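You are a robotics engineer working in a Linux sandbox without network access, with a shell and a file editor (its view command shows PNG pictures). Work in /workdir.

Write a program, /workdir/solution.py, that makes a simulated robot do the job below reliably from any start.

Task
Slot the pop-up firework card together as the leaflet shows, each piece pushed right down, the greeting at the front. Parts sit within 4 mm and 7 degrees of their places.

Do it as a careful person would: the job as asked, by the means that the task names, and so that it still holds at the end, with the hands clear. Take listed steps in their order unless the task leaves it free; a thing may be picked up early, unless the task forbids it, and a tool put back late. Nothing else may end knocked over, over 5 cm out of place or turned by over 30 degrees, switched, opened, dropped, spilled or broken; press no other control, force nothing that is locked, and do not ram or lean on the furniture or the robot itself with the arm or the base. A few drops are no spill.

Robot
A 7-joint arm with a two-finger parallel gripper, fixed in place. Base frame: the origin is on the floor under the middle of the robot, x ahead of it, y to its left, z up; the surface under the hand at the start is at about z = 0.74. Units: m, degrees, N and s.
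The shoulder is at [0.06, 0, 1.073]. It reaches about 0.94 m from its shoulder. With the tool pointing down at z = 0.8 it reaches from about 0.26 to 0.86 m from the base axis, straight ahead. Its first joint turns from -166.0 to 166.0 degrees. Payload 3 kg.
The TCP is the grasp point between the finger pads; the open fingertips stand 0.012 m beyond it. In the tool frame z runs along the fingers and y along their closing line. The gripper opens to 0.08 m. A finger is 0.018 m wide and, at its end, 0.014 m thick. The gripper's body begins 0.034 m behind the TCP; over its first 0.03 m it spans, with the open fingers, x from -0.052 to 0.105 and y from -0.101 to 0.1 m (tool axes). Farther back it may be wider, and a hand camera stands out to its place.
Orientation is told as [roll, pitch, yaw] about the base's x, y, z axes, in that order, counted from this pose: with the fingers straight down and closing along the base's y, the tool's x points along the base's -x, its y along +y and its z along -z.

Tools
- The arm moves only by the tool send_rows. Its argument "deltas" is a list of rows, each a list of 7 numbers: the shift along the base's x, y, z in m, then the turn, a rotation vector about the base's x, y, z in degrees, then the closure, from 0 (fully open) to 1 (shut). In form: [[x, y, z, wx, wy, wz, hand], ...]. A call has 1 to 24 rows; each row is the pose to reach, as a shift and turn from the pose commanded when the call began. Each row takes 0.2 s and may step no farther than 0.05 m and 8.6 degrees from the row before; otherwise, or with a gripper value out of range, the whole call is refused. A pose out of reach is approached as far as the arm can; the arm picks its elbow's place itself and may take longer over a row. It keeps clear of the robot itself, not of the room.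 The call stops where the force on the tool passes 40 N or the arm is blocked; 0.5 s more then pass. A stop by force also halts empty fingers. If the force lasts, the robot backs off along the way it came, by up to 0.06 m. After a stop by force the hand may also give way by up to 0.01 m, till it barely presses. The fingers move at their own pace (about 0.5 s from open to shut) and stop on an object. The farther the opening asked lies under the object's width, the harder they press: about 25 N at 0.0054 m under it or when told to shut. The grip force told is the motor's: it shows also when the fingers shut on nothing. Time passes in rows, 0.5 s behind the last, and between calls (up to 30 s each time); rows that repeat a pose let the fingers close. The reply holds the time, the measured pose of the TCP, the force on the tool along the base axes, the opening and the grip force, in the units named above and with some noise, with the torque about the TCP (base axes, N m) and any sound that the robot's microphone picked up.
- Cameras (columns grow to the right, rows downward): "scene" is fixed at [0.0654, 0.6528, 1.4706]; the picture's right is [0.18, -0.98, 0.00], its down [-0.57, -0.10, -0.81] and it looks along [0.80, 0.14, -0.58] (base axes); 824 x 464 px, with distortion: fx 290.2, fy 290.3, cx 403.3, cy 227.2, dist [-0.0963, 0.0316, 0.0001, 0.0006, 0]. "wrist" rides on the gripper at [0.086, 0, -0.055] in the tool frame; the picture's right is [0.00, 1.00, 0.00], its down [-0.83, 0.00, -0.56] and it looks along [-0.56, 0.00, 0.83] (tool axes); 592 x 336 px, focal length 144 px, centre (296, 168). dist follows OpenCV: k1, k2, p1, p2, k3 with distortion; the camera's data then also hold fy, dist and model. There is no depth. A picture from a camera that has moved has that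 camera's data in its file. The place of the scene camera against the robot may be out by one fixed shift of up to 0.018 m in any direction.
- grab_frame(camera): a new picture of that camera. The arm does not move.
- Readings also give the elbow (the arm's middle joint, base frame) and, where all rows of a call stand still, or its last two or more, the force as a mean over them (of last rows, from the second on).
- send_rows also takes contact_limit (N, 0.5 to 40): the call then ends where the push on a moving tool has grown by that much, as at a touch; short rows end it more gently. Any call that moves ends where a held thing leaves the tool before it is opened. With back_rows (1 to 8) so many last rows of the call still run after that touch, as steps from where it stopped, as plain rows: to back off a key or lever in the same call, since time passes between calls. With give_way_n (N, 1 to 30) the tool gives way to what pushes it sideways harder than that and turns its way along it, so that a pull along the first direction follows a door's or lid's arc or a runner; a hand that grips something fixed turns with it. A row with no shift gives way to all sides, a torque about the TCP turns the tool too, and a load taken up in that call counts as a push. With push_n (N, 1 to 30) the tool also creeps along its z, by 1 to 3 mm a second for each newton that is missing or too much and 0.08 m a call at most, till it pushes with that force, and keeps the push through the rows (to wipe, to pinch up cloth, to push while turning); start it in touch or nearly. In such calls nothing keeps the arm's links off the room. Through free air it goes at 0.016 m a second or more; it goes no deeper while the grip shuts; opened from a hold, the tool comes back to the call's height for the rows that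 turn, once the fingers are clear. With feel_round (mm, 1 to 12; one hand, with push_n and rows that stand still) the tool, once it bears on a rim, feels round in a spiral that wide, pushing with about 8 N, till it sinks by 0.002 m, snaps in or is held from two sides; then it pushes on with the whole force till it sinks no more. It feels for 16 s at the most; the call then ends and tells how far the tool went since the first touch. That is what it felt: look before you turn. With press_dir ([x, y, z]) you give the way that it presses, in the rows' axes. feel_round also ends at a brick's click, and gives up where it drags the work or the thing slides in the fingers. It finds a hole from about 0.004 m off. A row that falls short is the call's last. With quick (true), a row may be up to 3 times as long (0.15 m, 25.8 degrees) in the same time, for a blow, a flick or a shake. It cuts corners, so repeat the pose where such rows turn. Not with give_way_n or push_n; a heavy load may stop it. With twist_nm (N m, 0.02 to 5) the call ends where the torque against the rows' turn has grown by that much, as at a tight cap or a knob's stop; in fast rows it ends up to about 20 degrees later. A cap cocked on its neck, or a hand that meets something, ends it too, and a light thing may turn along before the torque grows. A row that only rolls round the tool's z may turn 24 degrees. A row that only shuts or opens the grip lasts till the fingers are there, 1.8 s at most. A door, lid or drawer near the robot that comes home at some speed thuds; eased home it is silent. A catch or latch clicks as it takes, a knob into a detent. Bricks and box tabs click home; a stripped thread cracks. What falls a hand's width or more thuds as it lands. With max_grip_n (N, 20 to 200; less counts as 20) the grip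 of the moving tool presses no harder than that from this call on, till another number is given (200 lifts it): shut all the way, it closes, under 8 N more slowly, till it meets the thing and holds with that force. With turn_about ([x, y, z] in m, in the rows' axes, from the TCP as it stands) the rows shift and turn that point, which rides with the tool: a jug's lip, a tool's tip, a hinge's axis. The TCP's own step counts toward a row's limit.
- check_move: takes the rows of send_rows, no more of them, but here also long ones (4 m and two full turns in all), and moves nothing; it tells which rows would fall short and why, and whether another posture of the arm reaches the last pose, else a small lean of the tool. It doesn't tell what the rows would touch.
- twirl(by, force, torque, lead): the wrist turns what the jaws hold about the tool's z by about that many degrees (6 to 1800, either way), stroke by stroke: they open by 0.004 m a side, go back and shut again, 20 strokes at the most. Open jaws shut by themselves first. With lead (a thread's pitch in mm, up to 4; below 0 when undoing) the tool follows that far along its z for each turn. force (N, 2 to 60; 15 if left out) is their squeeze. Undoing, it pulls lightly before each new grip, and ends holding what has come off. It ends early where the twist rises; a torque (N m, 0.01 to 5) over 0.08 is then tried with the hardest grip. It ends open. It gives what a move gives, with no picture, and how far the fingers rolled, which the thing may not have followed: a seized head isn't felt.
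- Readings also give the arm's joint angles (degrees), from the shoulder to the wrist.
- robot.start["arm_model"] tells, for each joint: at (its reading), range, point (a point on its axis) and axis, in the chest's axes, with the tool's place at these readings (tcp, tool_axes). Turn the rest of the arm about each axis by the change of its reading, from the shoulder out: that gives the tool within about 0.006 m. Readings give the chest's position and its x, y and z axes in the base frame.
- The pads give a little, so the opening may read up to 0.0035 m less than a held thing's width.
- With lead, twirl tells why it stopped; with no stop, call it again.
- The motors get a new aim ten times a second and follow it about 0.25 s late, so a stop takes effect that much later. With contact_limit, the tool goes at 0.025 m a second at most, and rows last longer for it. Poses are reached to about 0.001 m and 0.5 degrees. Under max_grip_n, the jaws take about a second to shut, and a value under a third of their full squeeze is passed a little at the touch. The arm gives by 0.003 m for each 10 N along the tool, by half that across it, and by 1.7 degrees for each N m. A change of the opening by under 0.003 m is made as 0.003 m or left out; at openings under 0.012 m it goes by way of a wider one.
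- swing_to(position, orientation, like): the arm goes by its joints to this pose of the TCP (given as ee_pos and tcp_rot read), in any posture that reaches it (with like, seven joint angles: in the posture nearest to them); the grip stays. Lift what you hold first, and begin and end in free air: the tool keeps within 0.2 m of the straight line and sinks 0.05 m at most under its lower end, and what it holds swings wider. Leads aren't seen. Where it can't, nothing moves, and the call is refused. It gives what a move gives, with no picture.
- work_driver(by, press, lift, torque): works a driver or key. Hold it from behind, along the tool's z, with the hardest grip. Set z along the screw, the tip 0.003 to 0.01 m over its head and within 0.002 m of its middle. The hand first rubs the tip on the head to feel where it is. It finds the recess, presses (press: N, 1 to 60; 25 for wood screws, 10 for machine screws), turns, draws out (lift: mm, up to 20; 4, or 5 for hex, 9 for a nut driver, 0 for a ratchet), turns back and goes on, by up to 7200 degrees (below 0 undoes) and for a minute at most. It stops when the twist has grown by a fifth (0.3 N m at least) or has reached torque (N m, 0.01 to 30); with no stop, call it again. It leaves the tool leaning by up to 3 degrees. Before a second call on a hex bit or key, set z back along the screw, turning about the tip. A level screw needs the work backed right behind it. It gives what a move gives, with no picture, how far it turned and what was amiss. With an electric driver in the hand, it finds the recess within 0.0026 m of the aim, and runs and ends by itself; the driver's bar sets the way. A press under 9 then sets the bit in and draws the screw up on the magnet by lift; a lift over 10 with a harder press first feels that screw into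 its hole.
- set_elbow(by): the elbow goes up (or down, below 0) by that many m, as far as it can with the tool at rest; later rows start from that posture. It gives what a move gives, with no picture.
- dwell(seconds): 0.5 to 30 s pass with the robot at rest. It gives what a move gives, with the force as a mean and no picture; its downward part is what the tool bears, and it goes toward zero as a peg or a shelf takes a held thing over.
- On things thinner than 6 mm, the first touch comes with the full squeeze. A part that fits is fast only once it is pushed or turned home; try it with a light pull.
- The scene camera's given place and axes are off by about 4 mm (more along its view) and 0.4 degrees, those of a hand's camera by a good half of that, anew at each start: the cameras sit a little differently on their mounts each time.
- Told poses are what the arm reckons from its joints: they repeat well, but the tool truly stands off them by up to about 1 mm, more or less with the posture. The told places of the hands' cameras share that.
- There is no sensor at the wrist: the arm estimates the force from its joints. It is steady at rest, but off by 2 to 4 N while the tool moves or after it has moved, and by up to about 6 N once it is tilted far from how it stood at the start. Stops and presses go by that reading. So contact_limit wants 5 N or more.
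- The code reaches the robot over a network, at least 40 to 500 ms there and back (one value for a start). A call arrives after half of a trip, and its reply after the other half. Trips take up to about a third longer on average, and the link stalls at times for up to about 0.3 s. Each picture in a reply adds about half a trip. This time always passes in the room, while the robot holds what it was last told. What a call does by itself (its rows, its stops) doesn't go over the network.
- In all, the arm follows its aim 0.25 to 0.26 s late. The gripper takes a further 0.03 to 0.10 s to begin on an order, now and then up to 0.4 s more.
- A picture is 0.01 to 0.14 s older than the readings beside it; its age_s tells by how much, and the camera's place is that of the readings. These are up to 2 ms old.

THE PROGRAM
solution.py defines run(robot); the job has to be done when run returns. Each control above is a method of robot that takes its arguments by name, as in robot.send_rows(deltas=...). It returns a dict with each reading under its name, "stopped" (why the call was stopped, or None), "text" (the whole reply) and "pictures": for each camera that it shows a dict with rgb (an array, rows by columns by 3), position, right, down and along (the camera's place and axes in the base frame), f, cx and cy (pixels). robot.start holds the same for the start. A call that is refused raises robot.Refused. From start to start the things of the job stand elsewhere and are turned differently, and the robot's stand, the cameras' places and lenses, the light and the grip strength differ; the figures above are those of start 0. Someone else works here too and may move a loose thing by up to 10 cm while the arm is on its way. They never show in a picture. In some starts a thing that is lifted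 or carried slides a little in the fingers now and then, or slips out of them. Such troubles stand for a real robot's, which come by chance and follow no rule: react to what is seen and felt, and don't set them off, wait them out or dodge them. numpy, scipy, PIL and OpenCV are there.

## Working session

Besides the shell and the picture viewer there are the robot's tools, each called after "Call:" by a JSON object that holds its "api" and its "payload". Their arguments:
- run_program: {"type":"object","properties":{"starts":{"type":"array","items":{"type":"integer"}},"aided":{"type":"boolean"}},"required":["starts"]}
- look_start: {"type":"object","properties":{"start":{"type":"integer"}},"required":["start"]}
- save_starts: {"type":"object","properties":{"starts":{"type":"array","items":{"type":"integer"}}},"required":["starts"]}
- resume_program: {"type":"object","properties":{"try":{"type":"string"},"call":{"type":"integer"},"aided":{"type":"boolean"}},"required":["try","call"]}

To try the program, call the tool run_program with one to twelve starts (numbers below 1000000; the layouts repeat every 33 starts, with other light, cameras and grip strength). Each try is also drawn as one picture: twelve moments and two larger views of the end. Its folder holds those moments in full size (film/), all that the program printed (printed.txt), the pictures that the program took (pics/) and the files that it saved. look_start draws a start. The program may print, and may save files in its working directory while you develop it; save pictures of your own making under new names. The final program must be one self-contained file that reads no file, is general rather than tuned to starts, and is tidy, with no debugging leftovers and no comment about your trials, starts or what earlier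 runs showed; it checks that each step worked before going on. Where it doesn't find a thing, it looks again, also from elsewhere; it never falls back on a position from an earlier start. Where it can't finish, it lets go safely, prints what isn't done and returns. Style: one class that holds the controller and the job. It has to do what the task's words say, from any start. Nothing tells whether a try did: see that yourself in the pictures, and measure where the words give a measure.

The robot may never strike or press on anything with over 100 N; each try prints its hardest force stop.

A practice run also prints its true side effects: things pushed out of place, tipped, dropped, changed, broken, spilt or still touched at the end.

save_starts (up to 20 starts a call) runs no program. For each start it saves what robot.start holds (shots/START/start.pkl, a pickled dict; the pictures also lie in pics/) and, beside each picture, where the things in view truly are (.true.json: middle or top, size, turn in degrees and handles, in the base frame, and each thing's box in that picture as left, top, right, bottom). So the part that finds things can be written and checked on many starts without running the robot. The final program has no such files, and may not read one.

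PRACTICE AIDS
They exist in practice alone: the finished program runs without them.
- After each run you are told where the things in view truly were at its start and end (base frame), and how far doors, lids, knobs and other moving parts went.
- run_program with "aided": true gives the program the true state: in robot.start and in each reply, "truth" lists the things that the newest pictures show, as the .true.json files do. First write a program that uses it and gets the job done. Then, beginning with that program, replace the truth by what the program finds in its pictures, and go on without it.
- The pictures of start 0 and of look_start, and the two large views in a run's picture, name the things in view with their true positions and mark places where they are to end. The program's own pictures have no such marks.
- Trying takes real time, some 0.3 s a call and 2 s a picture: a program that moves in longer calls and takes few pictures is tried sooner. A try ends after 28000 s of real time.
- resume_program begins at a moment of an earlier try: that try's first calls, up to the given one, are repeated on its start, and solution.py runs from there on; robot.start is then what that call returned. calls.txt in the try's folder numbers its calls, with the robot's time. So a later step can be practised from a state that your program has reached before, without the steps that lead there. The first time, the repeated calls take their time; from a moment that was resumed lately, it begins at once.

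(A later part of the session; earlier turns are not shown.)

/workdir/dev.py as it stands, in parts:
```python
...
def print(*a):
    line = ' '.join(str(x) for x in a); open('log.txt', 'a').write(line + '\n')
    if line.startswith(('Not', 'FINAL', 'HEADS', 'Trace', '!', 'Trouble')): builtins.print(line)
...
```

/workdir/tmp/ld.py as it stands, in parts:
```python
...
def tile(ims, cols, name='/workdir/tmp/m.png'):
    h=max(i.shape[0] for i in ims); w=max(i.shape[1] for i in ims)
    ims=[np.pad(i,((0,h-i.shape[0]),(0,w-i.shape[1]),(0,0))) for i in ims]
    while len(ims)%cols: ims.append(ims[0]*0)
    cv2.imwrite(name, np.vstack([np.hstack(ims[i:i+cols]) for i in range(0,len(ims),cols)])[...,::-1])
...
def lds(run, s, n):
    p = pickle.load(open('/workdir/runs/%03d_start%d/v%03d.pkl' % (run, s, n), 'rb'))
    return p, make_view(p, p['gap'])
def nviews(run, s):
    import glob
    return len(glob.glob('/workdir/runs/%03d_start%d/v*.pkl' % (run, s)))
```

```bash
cd /workdir && sed -n 480,1100p core.py
```

```text
            origin, back = path[i][0], path[i][1].inv()
            if not self.send([(*(p - origin), *(r * back).as_rotvec(degrees=True)) for p, r in path[i + 1:i + 23]], **limits):
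                return False
        return np.linalg.norm(self.tcp - goal) < 5 * MM

    def go(self, goal, angles, **pace):
        if not self.move(goal, angles, **pace):
            raise RuntimeError(f"the hand did not get to {np.round(goal, 3)}: {self.state['stopped'] or 'out of reach'}")

    def nudge(self, shift, rows=1, **limits):
        return self.send([(*(np.asarray(shift) * (i + 1) / rows), 0, 0, 0) for i in range(rows)], **limits)

    def fingers(self, opening):
        self.opening = opening
        self.send([np.zeros(6)] * 3)
        return self.state["finger_gap"]

    def rise(self, height):
        if height > self.tcp[2] + 2 * MM:
            self.go([*self.tcp[:2], height], self.angles)

    def travel(self, goal, angles, height=CLEAR):
        """Goes up, across at a height that clears everything on the table, and down."""
        if np.linalg.norm(self.tcp[:2] - goal[:2]) > 8 * MM or abs(wrap(self.angles[2] - angles[2])) > 5:
            self.rise(height)
            self.go([*goal[:2], max(height, goal[2])], angles)
        if abs(self.tcp[2] - goal[2]) > 2 * MM or np.linalg.norm(self.tcp[:2] - goal[:2]) > 1 * MM:
            self.go(goal, angles)

    # Looking

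    def look(self):
        return make_view(self.robot.grab_frame(camera="wrist")["pictures"]["wrist"], self.state["finger_gap"])

    def look_at(self, point, yaw, back, height):
        """A view from behind a point along this yaw, with the hand turned as near to it as the wrist allows."""
        eye = np.r_[point[:2], height] - (back + 0.086) * heading(yaw)
        yaw = self.azimuth(eye) + np.clip(self.wrist_turn(eye, yaw), -90, 180)
        goal = eye + 0.086 * heading(yaw)
        goal -= max(self.radius(goal) - REACH + 0.03, 0) * heading(self.azimuth(goal))
        self.travel(goal, (0, 0, yaw), min(CLEAR, max(height, self.tcp[2])) if self.held is None else CLEAR)
        return self.look()

    def locate(self, thing, views, centre, radius):
        """Searches the views for a thing; a known one keeps the nearest of the yaws in which it looks alike."""
        fits = []
        for guess in search(thing, views, self.mount, centre, radius):
            guess = fit(thing, guess, views, self.mount, rough=(14, 10, 6), fine=())[0]
            fits += [fit(thing, guess + [0, 0, turn], views, self.mount, rough=(8, 4), calibrate=not self.mount.any())
                     for turn in range(0, 360 if thing is self.rack else 180, 90)]
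        pose, _, share = max(fits, key=lambda result: result[2], default=(None, None, 0))
        if share < (0.7 if thing is self.base else 0.55):
            return False
        if thing.pose is not None and thing is not self.rack:
            pose[2] = thing.pose[2] + wrap(pose[2] - thing.pose[2], 180)
        thing.pose = pose
        return True

    def track(self, thing, view):
        """Updates a thing's pose from a near view, and tells whether it still stood where it was thought to."""
        pose, _, share = fit(thing, thing.pose, [view], self.mount)
        shift = np.abs(outline(thing, pose) - outline(thing, thing.pose)).max()
        if share > 0.55 and shift < 8 * MM:
            thing.pose = pose
            return shift < 2 * MM
        self.rise(CLEAR + (self.held.height if self.held else 0) * 0.7)
        self.find_again(thing)
        return False

    def find_again(self, thing):
        views = [self.look()]
        for turn in (0, 70, -50, None):
            if self.locate(thing, views, thing.pose, 0.2):
                return
            if turn is not None:
                views.append(self.look_at(thing.pose, self.azimuth(thing.pose) + turn, 0.1, 1.03))
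        raise RuntimeError(f"the {thing.name} is no longer to be seen")

    def survey(self):
        """Finds the base, calibrates the camera on it, and then finds the boards."""
        first, views = self.azimuth(self.tcp), []
        for azimuth in (first, first / 2 + 10, 20, 45, -10, 70, 30):
            views = views[-1:] + [self.look_at(self.shoulder + 0.47 * heading(azimuth), azimuth, 0, 1.05)]
            if len(views) > 1 and self.locate(self.base, views, self.shoulder + 0.35 * heading(azimuth), 0.55):
                views = self.calibrate()
                if views:
                    break
        else:
            raise RuntimeError("the base is nowhere to be seen")
        for thing in (self.board, self.rack):
            for turn in (60, -60, 0, None):
                if self.locate(thing, views, self.base.pose, 0.5):
                    break
                if turn is None:
                    raise RuntimeError(f"the {thing.name} is nowhere to be seen")
                views = views[-2:] + [self.look_at(self.base.pose, self.azimuth(self.base.pose) + turn, 0.03, 1.03)]

    def calibrate(self):
        """Turns the hand above the base at two heights and solves for how the camera sits on its mount."""
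        pose, mount, views = self.base.pose, self.mount, []
        for height, turns in ((0.98, (-90, 0, 90, 180)), (0.88, (180, 90, 0, -90))):
            views += [self.look_at(self.base.pose, self.azimuth(pose) + turn, 0, height) for turn in turns]
            pose, mount, share = fit(self.base, pose, views, mount, fine=(6, 4, 2.5, 1.5, 1.5), calibrate=True)
            if share < 0.85:
                return []
        self.base.pose, self.mount = pose, mount
        return views[:4]

    def greeting(self, side):
        """How much brighter than its ends the middle of the base's front (-1) or back (1) wall is, through its print."""
        for _ in range(3):
            view = self.look_at(self.base.pose, self.base.pose[2] - 90 * side, 0.09, 0.92)
            if self.track(self.base, view):
                break
        x, z = np.meshgrid(np.linspace(-0.055, 0.055, 110), np.linspace(0.022, 0.03, 9))
        wall = to_world(self.base.pose, np.dstack([x, np.full(x.shape, 0.0625 * side), z]))
        red = sample(view.rgb, project(view, self.mount, wall))[..., 0] + 0.02
        return red[np.abs(x) < 0.028].mean() / red[np.abs(x) > 0.036].mean()

    def read_colours(self):
        """Finds which end of the cut-out board is its front, and which colour stands in which pocket."""
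        views = []
        for turn in (-20, 25, 0):
            views.append(self.look_at(self.board.pose, self.azimuth(self.board.pose) + turn, 0.17, 0.97))
            if not self.track(self.board, views[-1]):
                views = []
            readings = []
            for half in (0, 180):
                pose, homes, scores = self.board.pose + [0, 0, half], [], []
                for row in (self.cutouts[i:i + 3] for i in (0, 3, 6)):
                    pockets = [np.r_[x * MM, row[0].home[1:]] for x in (-66, 0, 66)]
                    match = [[find_top(views, self.mount, pose, pocket, piece, 4.5)[0] for pocket in pockets] for piece in row]
                    order = max(itertools.permutations(range(3)), key=lambda o: sum(m[k] for m, k in zip(match, o)))
                    homes += [pockets[k] for k in order]
                    scores += [m[k] for m, k in zip(match, order)]
                readings.append((min(scores), pose, homes))
            score, pose, homes = max(readings, key=lambda reading: reading[0])
            if score > 0.25:
                self.board.pose = pose
                for piece, home in zip(self.cutouts, homes):
                    piece.home = home
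                return
        raise RuntimeError("the nine cut-outs are not all to be seen on their board")

    # Making room

    def grip_point(self, piece, pose, place):
        return to_world(pose, place + (piece.height - piece.depth) * UP)

    def where(self, piece):
        return (self.base.pose, piece.slot) if piece.placed else (piece.holder.pose, piece.home)

    def tops(self, pieces):
        """Points along the top edges of these pieces, where they now stand."""
        points = [np.zeros((0, 3))]
        for piece in pieces:
            pose, place = self.where(piece)
            points.append(to_world(pose, place + piece.height * UP + np.linspace(-0.5, 0.5, 7)[:, None] * piece.width * heading(piece.turn)))
        return np.vstack(points)

    def on_table(self, point):
        """How far a point lies inside the area that the things covered at first."""
        return -np.max(self.hull[:, :2] @ point[:2] + self.hull[:, 2])

    def handle(self, holder):
        return np.array([0, holder.handle[0], 25]) * MM

    def holder_spot(self, pieces, base):
        """The nearest pose of their board that brings these pieces within reach and leaves the base room."""
        holder = pieces[0].holder
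        now = holder.pose
        beyond = max(self.radius(to_world(now, piece.home)) for piece in pieces) - REACH
        if beyond <= 0:
            return now
        card = np.vstack([self.tops([p for p in self.cutouts if p.placed]), outline(self.base, self.base.pose) + 50 * MM * UP])
        options = []
        for way, turn, extra in itertools.product(range(-60, 61, 10), (0, -10, 10), (4 * MM, 10 * MM, 20 * MM)):
            shift = -(beyond / np.cos(np.radians(way)) + extra) * heading(self.azimuth(to_world(now, pieces[-1].home)) + way)
            pose = now + [*shift[:2], turn]
            if max(self.radius(to_world(pose, piece.home)) for piece in pieces) < REACH:
                room = self.on_table(pose) - 15 * MM
                if base is not None:
                    room = min([room, hand_room(to_world(pose, self.handle(holder)), pose[2] + 90, card)] + [
                        distance(now + t * (pose - now), holder.boxes[0], outline(self.base, base)) for t in (0.5, 1)])
                options.append((min(room, 20 * MM) - 0.2 * np.linalg.norm(shift) - abs(turn) * 0.3 * MM, room, pose))
        _, room, pose = max(options, key=lambda option: option[0], default=(0, -1, now))
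        if room < 2 * MM and base is not None:
            raise RuntimeError(f"there is no room to bring the {pieces[0].name} within reach")
        return pose

    def base_spot(self, yaw):
        """The pose near the base's own that leaves the hand and the boards the most room."""
        now, later = self.base.pose, self.holder_spot([self.backdrop], None)
        first = self.tops(self.cutouts + [self.backdrop])
        options = []
        for x, y in itertools.product(np.arange(-45, 46, 5) * MM, np.arange(-45, 11, 5) * MM):
            pose = np.r_[(now + x * heading(yaw) + y * heading(yaw + 90))[:2], yaw]
            middle = to_world(pose, [0, 0, 0])
            rooms = [distance(thing.pose, thing.boxes[0], middle) - 85 * MM for thing in (self.board, self.rack)]
            rooms += [distance(later, self.rack.boxes[0], outline(self.base, pose)), REACH - 0.03 - self.radius(pose),
                      self.on_table(pose) - min(self.on_table(now) - 20 * MM, 45 * MM), 68 * MM - np.hypot(x, y)]
            rooms += [hand_room(self.grip_point(piece, pose, piece.slot), yaw + piece.turn, first)
                      for piece in self.struts[::2] + self.cutouts[:3:2]]
            options.append((min(min(rooms), 25 * MM) - 0.15 * np.hypot(x, y), pose))
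        return max(options, key=lambda option: option[0])[1]

    def slide(self, thing, spot, turn, opening, goal, lift):
        """Pinches a thing at a spot of its own frame and takes it along the table to a new pose."""
        self.fingers(opening)
        for _ in range(4):
            start = thing.pose
            self.travel(to_world(start, spot + 0.11 * UP), (0, 0, start[2] + turn))
            if self.track(thing, self.look()):
                break
            if np.abs(outline(thing, thing.pose) - outline(thing, start)).max() > 10 * MM:
                return
        start = thing.pose
        self.go(to_world(start, spot + 0.035 * UP), (0, 0, start[2] + turn))
        if self.move(to_world(start, spot), (0, 0, start[2] + turn), step=5 * MM, contact_limit=8) and self.fingers(0) > 1.5 * MM:
            change = np.r_[goal[:2] - start[:2], wrap(goal[2] - start[2])]
            count = int(max(np.linalg.norm(change[:2]) / (6 * MM), abs(change[2]) / 4)) + 1
            path = [(start, lift)] + [(start + change * (i + 1) / count, lift) for i in range(count)] + [(start + change, 0)]
            origin, yaw = to_world(start, spot), start[2]
            for i in range(0, len(path), 20):
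                part = [(to_world(pose, spot + height * UP), pose[2]) for pose, height in path[i:i + 20]]
                if not self.send([(*(point - origin), 0, 0, angle - yaw) for point, angle in part], contact_limit=15):
                    break
                origin, yaw = part[-1]
            yaw = start[2] + wrap(self.angles[2] - turn - start[2])
            thing.pose = np.r_[(self.tcp - to_world([0, 0, yaw], spot))[:2], yaw]
        self.fingers(opening)
        self.go(self.tcp + 0.03 * UP, self.angles, step=0.01)
        self.rise(TABLE + spot[2] + 0.11)
        self.track(thing, self.look())

    def face_front(self):
        """Turns the base, stroke by stroke, until its greeting faces the way the cut-outs do."""
        front, back = self.greeting(-1), self.greeting(1)
        if back > front:
            self.base.pose[2] += 180
        goal = self.base_spot(self.board.pose[2])
        behind = self.base.pose[:2] @ heading(goal[2] + 90)[:2] + 0.165
        for _ in range(8):
            now = self.base.pose
            left = wrap(goal[2] - now[2])
            if abs(left) < 8 and np.linalg.norm(goal[:2] - now[:2]) < 8 * MM:
                break
            fence = [to_world([0, 0, goal[2]], [x, behind, 0.15]) for x in np.arange(-1, 1, 0.02)]
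            tops = np.vstack([self.tops(self.cutouts + [self.backdrop]), fence])
            strokes = []
            for wall, side, share in itertools.product(range(0, 360, 90), (90, -90), (1, 0.8, 0.6, 0.45, 0.3, 0)):
                spot = (61 if wall % 180 else 65) * MM * heading(wall) + 20 * MM * heading(wall + 90) * (wall % 180 > 0) + 44 * MM * UP
                end = np.r_[goal[:2], now[2] + share * left]
                path = [now + t * (end - now) for t in np.linspace(0, 1, 9)]
                wrist = [self.wrist_turn(to_world(pose, spot), pose[2] + wall + side) for pose in path]
                if -95 < min(wrist) and max(wrist) < 185 and np.abs(np.diff(wrist)).max() < 90:
                    room = min(min(hand_room(to_world(pose, spot), pose[2] + wall + side, tops),
                                   REACH + 0.01 - self.radius(to_world(pose, spot))) for pose in path)
                    gain = share * abs(left) + 1000 * np.linalg.norm(goal[:2] - now[:2])
                    if room > 3 * MM and gain > 6:
                        strokes.append((min(room, 15 * MM) / MM * 8 + gain + room / MM * 0.1, spot, wall + side, end))
            if not strokes:
                break
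            _, spot, turn, end = max(strokes, key=lambda stroke: stroke[0])
            self.slide(self.base, spot, turn, 20 * MM, end, 2 * MM)
        if abs(wrap(goal[2] - self.base.pose[2])) > 25 or self.greeting(-1) < 1.2:
            raise RuntimeError("the greeting could not be brought to the front")

    def shift(self, holder, plan):
        """Draws a board along the table until it stands where the plan wants it."""
        for _ in range(3):
            goal = plan()
            if np.abs(outline(holder, goal) - outline(holder, holder.pose)).max() < 4 * MM:
                return
            self.slide(holder, self.handle(holder), 90, (holder.handle[1] + 18) * MM, goal, 0)

    # Building

    def take(self, piece):
        """Picks a piece from its holder, and gives the place of its foot in the hand's frame."""
        holder, opening = piece.holder, 20 * MM
        row = [p for p in self.pieces if p.height == piece.height and not p.placed]
        for _ in range(6):
            self.shift(holder, lambda: self.holder_spot(row, self.base.pose))
            self.fingers(opening)
            point = self.grip_point(piece, holder.pose, piece.home)
            self.travel(np.r_[point[:2], max(point[2] + 0.045, 0.89)], (0, 0, holder.pose[2] + piece.turn))
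            if not self.track(holder, self.look()):
                continue
            point, angles = self.grip_point(piece, holder.pose, piece.home), np.array([0, 0, holder.pose[2] + piece.turn])
            self.go(point + 0.028 * UP, angles)
            if self.move(point, angles, step=5 * MM, contact_limit=8):
                if 1.5 * MM < self.fingers(0) < 5 * MM:
                    foot = turned(self.angles).inv().apply(to_world(holder.pose, piece.home) - self.tcp)
                    self.held, foot[1] = piece, 0
                    self.nudge(0.032 * UP, 6)
                    return foot
            self.fingers(opening)
            self.go(self.tcp + 0.045 * UP, self.angles, step=0.01)
        raise RuntimeError(f"the {piece.name} could not be picked up")

    def bring(self, piece):
        """Carries the held piece low over its board, in front of its row, to the edge next to the base."""
        holder = piece.holder
        here = to_local(holder.pose, self.tcp) - [0, 20 * MM * (piece is not self.backdrop), 0]
        edge = np.sign(to_local(holder.pose, np.r_[self.base.pose[:2], 0])[0]) * (holder.boxes[0][1, 0] - 18 * MM)
        if piece is not self.backdrop:
            self.go(to_world(holder.pose, here), self.angles, step=0.01)
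            self.go(to_world(holder.pose, [edge, *here[1:]]), self.angles, step=0.02)

    def hand_pose(self, piece, foot, pitch, above):
        """The hand's pose that holds a piece upright, this far above its seat."""
        angles = np.array([0, -pitch, self.base.pose[2] + piece.turn])
        return to_world(self.base.pose, piece.slot + above * UP) - turned(angles).apply(foot), angles

    def put(self, piece, first_foot):
        """Lowers the held piece into its slots, presses it home and lets go."""
        height = max(self.tops(self.cutouts)[:, 2].max() + 0.02 - first_foot[2], CLEAR)
        foot, pitch = first_foot, 0.0
        for _ in range(6):
            point, angles = self.hand_pose(piece, foot, pitch, 0)
            self.travel(np.r_[point[:2], height], angles, height)
            if not self.track(self.base, self.look()):
                continue
            point, angles = self.hand_pose(piece, foot, pitch, 38 * MM + 0.3 * min(piece.height, 0.12))
            self.go(point - 0.03 * heading(angles[2]) * (piece is self.backdrop), angles)
            view = self.look()
            if not self.track(self.base, view):
                continue
            forward, up, pitch = find_slide(view, self.mount, self.tcp, self.angles, piece, first_foot)
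            foot = turned((0, pitch, 0)).apply(first_foot) + [forward, 0, up]
            if self.insert(piece, foot, pitch):
                self.held, piece.placed, piece.lost = None, True, None
                self.fingers(13 * MM)
                self.nudge(0.025 * UP, 5)
                return
            self.nudge(0.03 * UP, 6)
        raise RuntimeError(f"the {piece.name} does not go into its slots")

    def insert(self, piece, foot, pitch):
        """Lines the foot up on the way down, then goes on without corrections, which would only shake it."""
        def miss():
            joint = foot + turned((0, pitch, 0)).apply(JOINT)
            return to_world(self.base.pose, piece.slot + JOINT) - self.tcp - turned(self.angles).apply(joint)

        self.go(*self.hand_pose(piece, foot, pitch, 40 * MM))
        for _ in range(6):
            if not self.nudge(np.r_[0.5 * miss()[:2], -3 * MM], contact_limit=6):
                return False
        if not self.nudge((miss()[2] + 2 * MM) * UP, 12, contact_limit=6):
            return False
        pressed = self.touch()
        seated = pressed > 0 and abs(miss()[2]) < 4 * MM
        self.nudge((pressed + 0.6 * MM) * UP, 2)
        return seated

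    def touch(self):
        """Feels its way down until the hand lags behind its aim, and gives that lag, or 0 where nothing is met."""
        start = self.tcp[2]
        for i in range(1, 14):
            self.nudge(-0.6 * MM * UP)
            pressed = self.tcp[2] - (start - 0.6 * MM * i)
            if pressed > 1.6 * MM:
                return pressed
        return 0.0

    def inspect(self):
        """For each piece that stands out of the card, how well its top shows and how far off it is."""
        self.fingers(0)
        views = [self.look_at(self.base.pose, self.base.pose[2] + 90 + turn, back, height)
                 for turn, back, height in ((-30, 0.1, 0.935), (0, 0.13, 0.93), (30, 0.1, 0.935), (0, 0.06, 0.97))]
        self.track(self.base, views[-1])
        return [(piece, *find_top(views, self.mount, self.base.pose, piece.slot, piece)) for piece in self.pieces[3:]]

    # Picking up a fallen piece

    def blocks(self):
        """The boxes that the hand has to keep clear of."""
        blocks = [(thing.pose, corners) for thing in (self.base, self.board, self.rack) for corners in thing.boxes]
        for piece in self.pieces:
            if piece.lost is None:
                pose, place = self.where(piece)
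                half = np.abs(heading(piece.turn)) * piece.width / 2 + np.abs(heading(piece.turn + 90)) * 5 * MM
                blocks.append((pose, place + np.array([-half, half + (piece.height + 2 * MM) * UP])))
        return blocks

    def seek(self, piece):
        """Looks for a fallen piece from all sides; gives the place of its foot and its rotation."""
        twins = [to_world(pose, place + other.contour[:, 0]) for other in self.pieces for pose, place in [self.where(other)]
                 if other.lost is None and other.name.split()[1:] == piece.name.split()[1:]]
        centres = [piece.lost, to_world(piece.holder.pose, [0, -0.1, 0]), self.base.pose, piece.holder.pose]
        self.fingers(20 * MM)
        for _ in range(6):
            centre = centres.pop(0)
            views = [self.look_at(centre, self.azimuth(centre) + turn, 0.07, 0.925) for turn in (-60, 10, 80, 150)]
            score, foot, turn = find_loose(views, self.mount, piece, centre, twins)
            middle = foot + turn.apply(piece.height / 2 * UP)
            if score > 0.35 and np.linalg.norm(middle[:2] - centre[:2]) < 0.06:
                break
            centres = [middle] * int(score > 0.25) + centres + [centre]
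        else:
            raise RuntimeError(f"the {piece.name} fell and is nowhere to be seen")
        piece.lost, along = middle, turn.apply(UP)
        if abs(along[2]) < 0.07 and middle[2] < TABLE + 4.5 * MM:
            turn = turned((90, 0, 90 + np.degrees(np.arctan2(along[1], along[0]))))
            foot = np.r_[middle[:2], TABLE + 1.5 * MM] - turn.apply(piece.height / 2 * UP)
        return foot, turn

    def in_hand(self, tcp, angles, foot, along):
        """A gripped piece's foot in the hand's frame, and the hand's pitch at which it would stand upright."""
        foot, along = turned(angles).inv().apply([foot - tcp, along])
        return foot * [1, 0, 1], -np.degrees(np.arctan2(along[0], along[2]))

    def stand_pose(self, foot, pitch):
        angles = np.array([0, pitch, self.board.pose[2] + 180])
        return to_world(self.board.pose, STAND) - turned(angles).apply(foot), angles

    def choose_grip(self, piece, foot, turn):
        """The grip on a fallen piece that keeps clear of everything and brings it nearest to standing upright."""
        across, normal, along = turn.as_matrix().T
        blocks, contour, grips = self.blocks(), foot + turn.apply(piece.contour[:, 0]), []
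        holds = [(np.cross(along, UP + normal * np.sign(normal[2])), *waist) for waist in piece.waists]
        if abs(normal[2]) < 0.25:
            holds += [(normal, height, 3) for height in [(piece.height - piece.depth) / MM - 4] + [h for h, _ in piece.waists]]
        for (rank, (closing, height, width)), side in itertools.product(enumerate(holds), (-90, 90)):
            yaw, hand = np.degrees(np.arctan2(closing[1], closing[0])) + side, hand_points(width)
            spot = foot + height * MM * along - width / 2 * MM * abs(across[2]) * UP
            if not -95 < self.wrist_turn(spot, yaw) < 185:
                continue
            for pitch, shift in itertools.product(range(-20, 41, 10), np.array([0, -4, 4, -6.5, 6.5]) * MM):
                angles = np.array([0, pitch, yaw])
                tcp = spot - turned(angles).apply([shift, 0, -4 * MM])
                tcp += max(sunk(tcp + turned(angles).apply(hand), blocks), 0) * UP
                local = turned(angles).inv().apply(np.vstack([spot, contour]) - tcp)
                bite = min(local[0, 2] + 12 * MM, 6 * MM)
                if bite < -0.5 * MM or abs(local[0, 0]) > 7.5 * MM or local[:, 2].max() > BODY - 3 * MM:
                    continue
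                held, upright = self.in_hand(tcp, angles, foot, along)
                point, lean = self.stand_pose(held, upright)
                ready = width == 3 and abs(upright) < 4 and held[2] < piece.depth - piece.height + 3 * MM
                stands = -22 < upright < 75 and sunk(point + turned(lean).apply(hand), blocks) < -3 * MM
                merit = 20 * ready + 10 * stands + bite / MM - 0.02 * abs(pitch) - 0.5 * rank - 100 * abs(shift)
                grips.append(Record(merit=merit, tcp=tcp, angles=angles, width=width * MM, ready=ready, stands=stands))
        return max(grips, key=lambda grip: grip.merit, default=None)

    def recover(self, piece):
        """Picks a fallen piece up and stands it on the table, until it can be taken upright by its faces.

        Gives the place of its foot in the hand's frame, or None where the hand can't get at it.
        """
        for _ in range(8):
            foot, turn = self.seek(piece)
            grip = self.choose_grip(piece, foot, turn)
            if grip is None:
                return None
            self.fingers(grip.width + 12 * MM)
            self.travel(grip.tcp + 0.03 * UP, grip.angles)
            self.move(grip.tcp + 6 * MM * UP, grip.angles, step=5 * MM, contact_limit=6)
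            self.move(grip.tcp - 2 * MM * UP * (not grip.ready), grip.angles, step=1 * MM, contact_limit=6)
            self.opening = 0
            self.send([np.zeros(6)] * 6, max_grip_n=200 if grip.ready else 20)
            if 1.5 * MM < self.state["finger_gap"] < grip.width + 3 * MM:
                self.held = piece
                foot, pitch = self.in_hand(self.tcp, self.angles, foot, turn.apply(UP))
                self.nudge(0.03 * UP, 6)
                if grip.ready:
                    return foot
                self.set_down(piece, foot, pitch, grip.stands)
            self.let_go(grip.width + 12 * MM)
        return None

    def set_down(self, piece, foot, pitch, upright):
        """Takes the held piece to the free place beside the board and lowers it until it touches the table."""
        point, angles = self.stand_pose(foot, pitch)
        if not upright:
            angles = np.array([0, np.clip(wrap(pitch - 90, 180), -20, 40), self.board.pose[2] + 90 * np.sign(pitch)])
            contour = turned(angles).apply(foot + turned((0, -pitch, 0)).apply(piece.contour[:, 0]))
            point = to_world(self.board.pose, LAY) - contour[np.argmax(piece.contour[:, 0, 2])] + heading(self.board.pose[2] - 90) * HEAD
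            point += sunk(point + np.vstack([contour - 1.5 * MM * UP, turned(angles).apply(hand_points(3))]), []) * UP
        self.travel(point + 0.03 * UP, angles, 1.0)
        self.move(point + 6 * MM * UP, angles, step=5 * MM, contact_limit=6)
        self.move(point + 2.5 * MM * UP, angles, step=1 * MM, contact_limit=6)
        self.nudge(self.touch() * UP)
        piece.lost = self.tcp

    def let_go(self, opening):
        """Opens the fingers and draws them back, up and upright."""
        self.held, self.opening = None, opening
        self.send([np.zeros(6)] * 4, max_grip_n=200)
        self.move(self.tcp + turned(self.angles).apply(0.04 * UP), self.angles, step=0.01)
        self.rise(CLEAR)
        self.go(self.tcp, [0, 0, self.angles[2]])

    # The job

    def install(self, piece):
        for _ in range(4):
            try:
                foot = self.take(piece) if piece.lost is None else self.recover(piece)
                if foot is not None:
                    if piece.lost is None:
                        self.bring(piece)
                    self.put(piece, foot)
                return
            except LookupError as trouble:
                print(f"Trouble: {trouble}.")

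    def build(self):
        self.survey()
        self.read_colours()
        self.hull = ConvexHull(np.vstack([outline(t, t.pose) for t in (self.base, self.board, self.rack)])[:, :2]).equations
        homes = [(holder, holder.pose.copy()) for holder in (self.board, self.rack)]
        self.face_front()
        for step in (self.pieces[i:i + 3] for i in range(0, 13, 3)):
            for piece in step * 2:
                if not piece.placed:
                    self.install(piece)
            if not all(piece.placed for piece in step):
                raise RuntimeError("a fallen piece could not be picked up")
        for holder, home in homes:
            if np.linalg.norm(holder.pose[:2] - home[:2]) > 25 * MM:
                self.shift(holder, lambda: home)
        self.inspect()

    def run(self):
        try:
            self.build()
        except (RuntimeError, self.robot.Refused) as trouble:
            print(f"Not finished: {trouble}.")


def run(robot):
    CardBuilder(robot).run()
```

```bash
cd /workdir && cat dev.py && cat mk.py && cat tmp/ld.py && ls runs | tail -40
```

```text
# ---- development logging ----
import pickle, time, traceback
np.set_printoptions(suppress=True, linewidth=200, precision=3)
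_Core = CardBuilder
import builtins
def print(*a):
    line = ' '.join(str(x) for x in a); open('log.txt', 'a').write(line + '\n')
    if line.startswith(('Not', 'FINAL', 'HEADS', 'Trace', '!', 'Trouble')): builtins.print(line)
_fs = find_slide
def find_slide(*a):
    r = _fs(*a); print('   slide', (np.array(r[:3]) * [1e3, 1e3, 1]).round(2), *r[3:]); return r
_fl = find_loose; LAST = [0]
def find_loose(*a):
    r = _fl(*a); LAST[0] = r[0]; print('   loose', r[0], r[1]); return r
class CardBuilder(_Core):
    n = 0; tag = 'survey'; truth = None; calls = 0
    def send(self, rows, **k):
        self.calls += 1
        try: r = super().send(rows, **k)
        except LookupError: print('! slip at call', self.calls + self.n, self.tag, (to_local(self.board.pose, self.tcp) * 1e3).round()); raise
        self.trace.append((self.tag, rows[-1], self.state['ee_pos'], self.state['tcp_rot'], self.state['wrist_force'], self.state['finger_gap'], self.state['clock']))
        if not r: print('   STOP', self.state['stopped'][:70], self.tcp, self.state['wrist_force'])
        if 'sound' in self.state or 'heard' in self.state['text']: print('   SOUND', [l for l in self.state['text'].split('\n') if 'sound' in l or 'heard' in l])
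        return r
    def look(self):
        o = self.robot.grab_frame(camera='wrist'); p = dict(o['pictures']['wrist'])
        self.truth = o.get('truth')
        p.update(ee=self.state['ee_pos'], rot=self.state['tcp_rot'], gap=self.state['finger_gap'], truth=self.truth, tag=self.tag, mount=self.mount,
                 poses=[t.pose for t in (self.base, self.board, self.rack)], held=self.held and self.held.name, foot=getattr(self, 'lastfoot', None))
        pickle.dump(p, open('v%03d.pkl' % self.n, 'wb')); self.n += 1
        return make_view(p, p['gap'])
    def err(self, thing):
        for t in self.truth or []:
            if t['name'].endswith(thing.name): return ((thing.pose - [*t['centre'][:2], t['yaw']]) * [1e3, 1e3, 0]).round(1)[:2], float(round(wrap(thing.pose[2] - t['yaw']), 1))
    def track(self, thing, view):
        old = thing.pose.copy(); sh = fit(thing, thing.pose, [view], self.mount)[2]
        r = super().track(thing, view)
        print('  track v%03d' % (self.n - 1), thing.name, r, '%.2f' % sh, ((thing.pose - old) * [1e3, 1e3, 1]).round(2), self.err(thing) or ''); return r
    def locate(self, thing, *a):
        r = super().locate(thing, *a); print(' locate', thing.name, r, thing.pose, r and self.err(thing)); return r
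    def calibrate(self):
        r = super().calibrate(); print(' mount', self.mount * [1e3, 1e3, 1e3, 1, 1, 1]); return r
    def greeting(self, s):
        r = super().greeting(s); print(' greeting', s, round(r, 3)); return r
    def slide(self, thing, spot, turn, opening, goal, lift):
        print(' slide', thing.name, thing.pose, '->', goal, spot, turn); self.tag = 'slide'; return super().slide(thing, spot, turn, opening, goal, lift)
    def card(self):
        if not self.truth: return ''
        o = {}; st = []; bd = ''
        for t in self.truth:
            x, y, z = to_local(self.base.pose, t['centre']) * 1e3
            if abs(x) > 70 or abs(y) > 70 or z > 110: continue
            if 'firework' in t['name']:
                c = round(x / 40); r = ['short', 'medium', 'tall'].index(t['name'].split()[0]); o[r, c] = (x - 40 * c, y + 39 - 26 * r, t['tilt'])
            if 'strut' in t['name']: st.append((round(x), round(y), t['tilt']))
            if 'backd' in t['name']: bd = 'bd %+.0f,%+.0f/%d' % (x, y - 39, t['tilt'])
        return ' '.join('%d,%d/%d' % s for s in sorted(st)) + ' | ' + ' '.join('%+.0f,%+.0f/%d' % o[k] for k in sorted(o)) + ' ' + bd
    def take(self, piece):
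        self.tag = 'take ' + piece.name; self.save(piece)
        print(piece.name, 'clock', self.state['clock'], 'call', self.calls + self.n)
        self.lastfoot = super().take(piece); print('   foot', self.lastfoot * 1e3); return self.lastfoot
    def save(self, piece):
        pickle.dump(dict(mount=self.mount, poses=[t.pose for t in (self.base, self.board, self.rack)], homes=[p.home for p in self.pieces], placed=[p.placed for p in self.pieces], hull=self.hull, opening=self.opening, call=self.calls + self.n), open('state%02d.pk' % self.pieces.index(piece) if False else 'state%02d.pk' % [p.name for p in self.pieces].index(piece.name), 'wb'))
    def insert(self, piece, foot, pitch, *a):
        self.tag = 'insert ' + piece.name; r = super().insert(piece, foot, pitch, *a)
        p, ang = self.hand_pose(piece, foot, pitch, 0)
        print('   insert', r, 'off', ((to_local(self.base.pose, self.tcp) - to_local(self.base.pose, p)) * 1e3).round(1), wrap(self.angles - ang).round(1), self.state['wrist_force']); return r
    def put(self, piece, *a):
        self.tag = 'put ' + piece.name; r = super().put(piece, *a)
        if self.truth: self.tag = 'after'; self.look(); print('   CARD', self.card())
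        return r
    def nearest(self, piece, c):
        ts = [t for t in self.truth or [] if (piece.name.split()[0] + ' fire' if 'cut' in piece.name else piece.name.split()[-1][:5]) in t['name']]
        return min(ts, key=lambda t: np.linalg.norm(np.array(t['centre']) - c), default=None)
    def seek(self, piece):
        self.tag = 'seek ' + piece.name; foot, turn = super().seek(piece); c = foot + turn.apply(piece.height / 2 * UP); x, y, z = turn.as_matrix().T
        t = self.nearest(piece, c)
        print('! seek v%d' % (self.n - 1), piece.name[:11], '%.2f' % LAST[0], (to_local(self.board.pose, c) * 1e3).round(), 'yaw %d roll %d tilt %d' % (wrap(np.degrees(np.arctan2(x[1], x[0])) - self.board.pose[2], 180), np.degrees(np.arcsin(x[2])), np.degrees(np.arccos(z[2]))),
              *(['err', ((c - t['centre']) * 1e3).round(), t['tilt']] if t else [])); return foot, turn
    def choose_grip(self, *a):
        g = super().choose_grip(*a); self.tag = 'grip'
        print('!  grip', g and 'w%d pitch %d ready %d stands %d merit %.1f' % (g.width * 1e3, g.angles[1], g.ready, g.stands, g.merit)); return g
    def inspect(self):
        self.tag = 'inspect'; r = super().inspect(); print('HEADS', ' '.join('%.2f(%+.1f,%+.1f)' % (s, *(d[:2] * 1e3)) for _, s, d in r)); print('FINAL', self.card()); return r
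    def run(self):
        self.trace = []
        try: super().run()
        except Exception: print(traceback.format_exc())
        pickle.dump(self.trace, open('trace.pk', 'wb')); print('cpu', time.process_time())
"""mk.py rundir state exp.py : builds solution.py = core + dev + restored state + experiment"""
import sys, pickle, numpy as np
d, n, exp = sys.argv[1:4]
s = pickle.load(open('runs/%s/state%02d.pk' % (d, int(n)), 'rb'))
lit = repr({k: (np.array(v).tolist() if k != 'placed' else v) for k, v in s.items()})
open('solution.py', 'w').write(open('core.py').read() + open('dev.py').read() + '''
STATE = %s
_Dev = CardBuilder
class CardBuilder(_Dev):
    def restore(self):
        self.mount = np.array(STATE['mount']); self.hull = np.array(STATE['hull']); self.opening = STATE['opening']
        for t, p in zip((self.base, self.board, self.rack), STATE['poses']): t.pose = np.array(p)
        for p, h, q in zip(self.pieces, STATE['homes'], STATE['placed']): p.home, p.placed = np.array(h), q
    def things(self, word=''):
        return [t for t in self.truth or [] if word in t['name']]
''' % lit + open(exp).read())
print('state call', s['call'])
import sys, pickle, numpy as np, cv2
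sys.path.insert(0,'/workdir')
import core
from core import *
np.set_printoptions(suppress=True, linewidth=200, precision=3)
def ld(run, n):
    import glob
    d = glob.glob('/workdir/runs/%03d_*' % run)[0]
    p = pickle.load(open('%s/v%03d.pkl' % (d, n), 'rb'))
    return p, make_view(p, p['gap'])
class R: 
    start = {'chest position':[0,0,1.073]}
def builder():
    return CardBuilder(R)
def tile(ims, cols, name='/workdir/tmp/m.png'):
    h=max(i.shape[0] for i in ims); w=max(i.shape[1] for i in ims)
    ims=[np.pad(i,((0,h-i.shape[0]),(0,w-i.shape[1]),(0,0))) for i in ims]
    while len(ims)%cols: ims.append(ims[0]*0)
    cv2.imwrite(name, np.vstack([np.hstack(ims[i:i+cols]) for i in range(0,len(ims),cols)])[...,::-1])
def big(p, s=3, box=None):
    im=cv2.resize(p['rgb'],None,fx=s,fy=s,interpolation=cv2.INTER_CUBIC); return im
def dots(im, px, s, col=(255,0,0), r=1):
    for u,v in np.asarray(px).reshape(-1,2):
        if abs(u)<5000 and abs(v)<5000: cv2.circle(im,(int(round((u+.5)*s-.5)),int(round((v+.5)*s-.5))),r,col,-1)
def lds(run, s, n):
    p = pickle.load(open('/workdir/runs/%03d_start%d/v%03d.pkl' % (run, s, n), 'rb'))
    return p, make_view(p, p['gap'])
def nviews(run, s):
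    import glob
    return len(glob.glob('/workdir/runs/%03d_start%d/v*.pkl' % (run, s)))
012_start7
012_start8
012_start9
013_start1
013_start6
014_start1
015_start0
015_start1
015_start2
015_start6
016_start1
016_start3
016_start4
016_start5
017_start10
017_start11
017_start12
017_start13
017_start14
017_start7
017_start8
017_start9
018_start5
019_start5
020_start1
021_start9
022_start10
023_start5
024_start5
025_start9
026_start9
027_start9
028_start11
028_start13
028_start15
028_start16
028_start17
028_start18
028_start5
028_start6
```

View /workdir/start0/pics/000_scene.png

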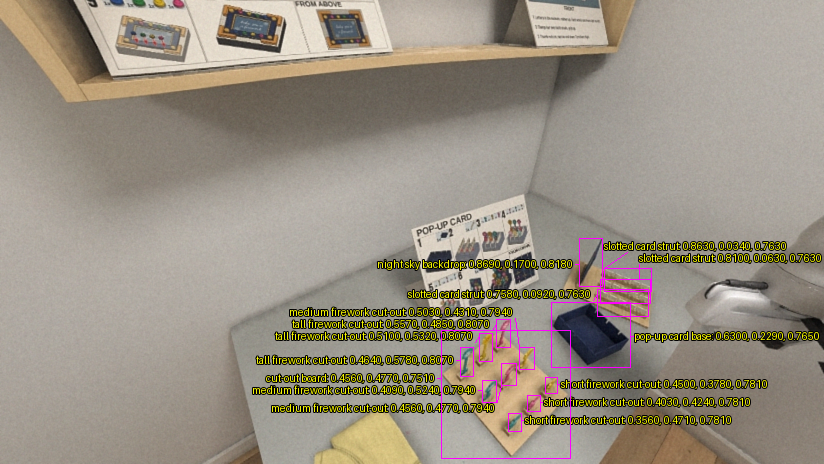

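```bash
cd /workdir && ls runs/028_start11 | head -80 && tail -30 runs/028_start11/log.txt; for s in 15 16; do tail -14 runs/028_start$s/log.txt; done
```

```text
calls.txt
film
film.png
log.txt
pics
printed.txt
solution.py
state00.pk
state01.pk
trace.pk
v000.pkl
v001.pkl
v002.pkl
v003.pkl
v004.pkl
v005.pkl
v006.pkl
v007.pkl
v008.pkl
v009.pkl
v010.pkl
v011.pkl
v012.pkl
v013.pkl
v014.pkl
v015.pkl
v016.pkl
v017.pkl
v018.pkl
v019.pkl
v020.pkl
v021.pkl
v022.pkl
v023.pkl
v024.pkl
v025.pkl
v026.pkl
v027.pkl
v028.pkl
v029.pkl
v030.pkl
v031.pkl
v032.pkl
v033.pkl
v034.pkl
v035.pkl
v036.pkl
v037.pkl
v038.pkl
v039.pkl
v040.pkl
v041.pkl
v042.pkl
v043.pkl
v044.pkl
v045.pkl
  track v012 base True 0.99 [-0.34 -0.2   0.03] (array([ 1.5, -0.2]), -179.3)
 greeting -1 0.992
  track v013 base True 0.95 [0.77 0.86 0.11] (array([2.2, 0.6]), -179.2)
 greeting 1 1.618
 slide base [  0.611   0.261 232.787] -> [  0.611   0.261 318.078] [0.065 0.    0.044] 90
  track v014 base True 0.98 [-0.74 -0.35 -0.15] (array([1.5, 0.3]), 0.6)
  track v015 base True 0.98 [-0.57  0.17  0.49] (array([ 0.9, -0.9]), 0.4)
  track v016 base True 0.99 [-0.03  0.39 -0.1 ] (array([ 0.9, -0.5]), 0.3)
 greeting -1 1.652
left strut clock 81.9 call 50
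  track v017 strut board True 0.72 [-0.44 -1.04 -0.02] (array([ 1.4, -1. ]), -0.2)
   foot [  0.63    0.    -28.098]
  track v018 base True 0.98 [ 0.16  0.14 -0.01] (array([ 1. , -0.3]), 0.3)
  track v019 base True 0.99 [ 0.12 -0.35 -0.07] (array([ 1.2, -0.7]), 0.2)
   slide [-0.79 -0.14  0.04]
   insert True off [ 0.2 -0.3  0.2] [-0.1 -0.2  0.4] [0.4, -0.5, 2.4]
   CARD -41,-1/0 |  
middle strut clock 122.8 call 85
  track v021 strut board True 0.74 [0.19 0.36 0.03] (array([ 1.6, -0.6]), -0.2)
   foot [  0.742   0.    -29.1  ]
! slip at call 98 put middle strut [273. -14. 205.]
Trouble: the middle strut slipped out of the fingers.
   loose 0.23094399273395538 [0.754 0.416 0.863]
   loose 0.3331790864467621 [ 0.638 -0.052  0.74 ]
   loose 0.15049444139003754 [0.751 0.091 0.873]
   loose 0.21870607137680054 [0.752 0.425 0.859]
   loose 0.24723222851753235 [ 0.639 -0.052  0.74 ]
   loose 0.23533211648464203 [0.727 0.422 0.875]
Not finished: the middle strut fell and is nowhere to be seen.
cpu 16.924569372
   insert True off [0.1 0.3 1.1] [ 0.1  0.3 -0.5] [0.6, 0.3, 1.4]
   CARD -40,0/0 |  
middle strut clock 153.1 call 96
  track v023 strut board True 0.73 [ 0.44 -0.22 -0.05] (array([0.6, 0.4]), 0.4)
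! slip at call 105 take middle strut [499. -20.  70.]
Trouble: the middle strut slipped out of the fingers.
   loose 0.2542077302932739 [ 0.631 -0.014  0.741]
   loose 0.14956265687942505 [0.703 0.147 0.856]
   loose 0.29759037494659424 [ 0.678 -0.023  0.74 ]
   loose 0.14642474055290222 [0.605 0.08  0.855]
   loose 0.3011462390422821 [0.738 0.402 0.779]
   loose 0.27100175619125366 [0.638 0.56  0.794]
Not finished: the middle strut fell and is nowhere to be seen.
cpu 17.265683197
   CARD -41,1/0 |  
middle strut clock 109.3 call 80
  track v020 strut board True 0.73 [0.1  0.12 0.11] (array([ 0.6, -1. ]), -0.7)
   foot [  0.271   0.    -29.301]
! slip at call 92 put middle strut [426. -24. 188.]
Trouble: the middle strut slipped out of the fingers.
   loose 0.16718356311321259 [0.678 0.371 0.855]
   loose 0.1501666009426117 [0.681 0.281 0.839]
   loose 0.2979336678981781 [0.702 0.531 0.858]
   loose 0.2584996521472931 [0.652 0.686 0.811]
   loose 0.2941785156726837 [0.804 0.56  0.838]
   loose 0.27216508984565735 [0.646 0.685 0.861]
Not finished: the middle strut fell and is nowhere to be seen.
cpu 17.016459273
```

```bash
cd /workdir/tmp && cat > a.py <<'E'
from ld import *
ims=[]
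for s in (11,15,16):
    n=nviews(28,s)
    k=[i for i in range(n) if lds(28,s,i)[0]['tag'].startswith('seek')]
    print(s,k[0],k[-1])
    for i in k[:4]:
        p,v=lds(28,s,i); ims.append(p['rgb'])
    print([ (t['name'],t['centre'],t.get('yaw'),t.get('tilt')) for t in p['truth'] if 'strut' in t['name'] or 'base' in t['name']])
tile([ims[i+4*j] for i in range(4) for j in range(3)],3)
E
python3 a.py
```

```text
11 22 45
[('pop-up card base', [0.612, 0.262, 0.765], -41.0, 0), ('slotted card strut', [0.581, 0.288, 0.776], 49.0, 0), ('slotted card strut', [0.611, 0.262, 0.787], 48.0, 10), ('slotted card strut', [0.768, 0.013, 0.763], 33.0, 0), ('strut board', [0.769, 0.085, 0.751], -57.0, 0)]
15 24 47
[('pop-up card base', [0.577, 0.272, 0.765], -46.0, 0), ('slotted card strut', [0.549, 0.301, 0.776], 44.0, 0), ('slotted card strut', [0.765, 0.133, 0.763], 48.0, 0), ('slotted card strut', [0.81, 0.093, 0.763], 48.0, 0), ('strut board', [0.792, 0.162, 0.751], -42.0, 0)]
16 21 44
[('pop-up card base', [0.584, 0.388, 0.765], -46.0, 0), ('slotted card strut', [0.556, 0.417, 0.776], 44.0, 0), ('slotted card strut', [0.668, 0.227, 0.763], 44.0, 0), ('slotted card strut', [0.778, 0.144, 0.763], 45.0, 0), ('strut board', [0.764, 0.215, 0.751], -45.0, 0)]
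```

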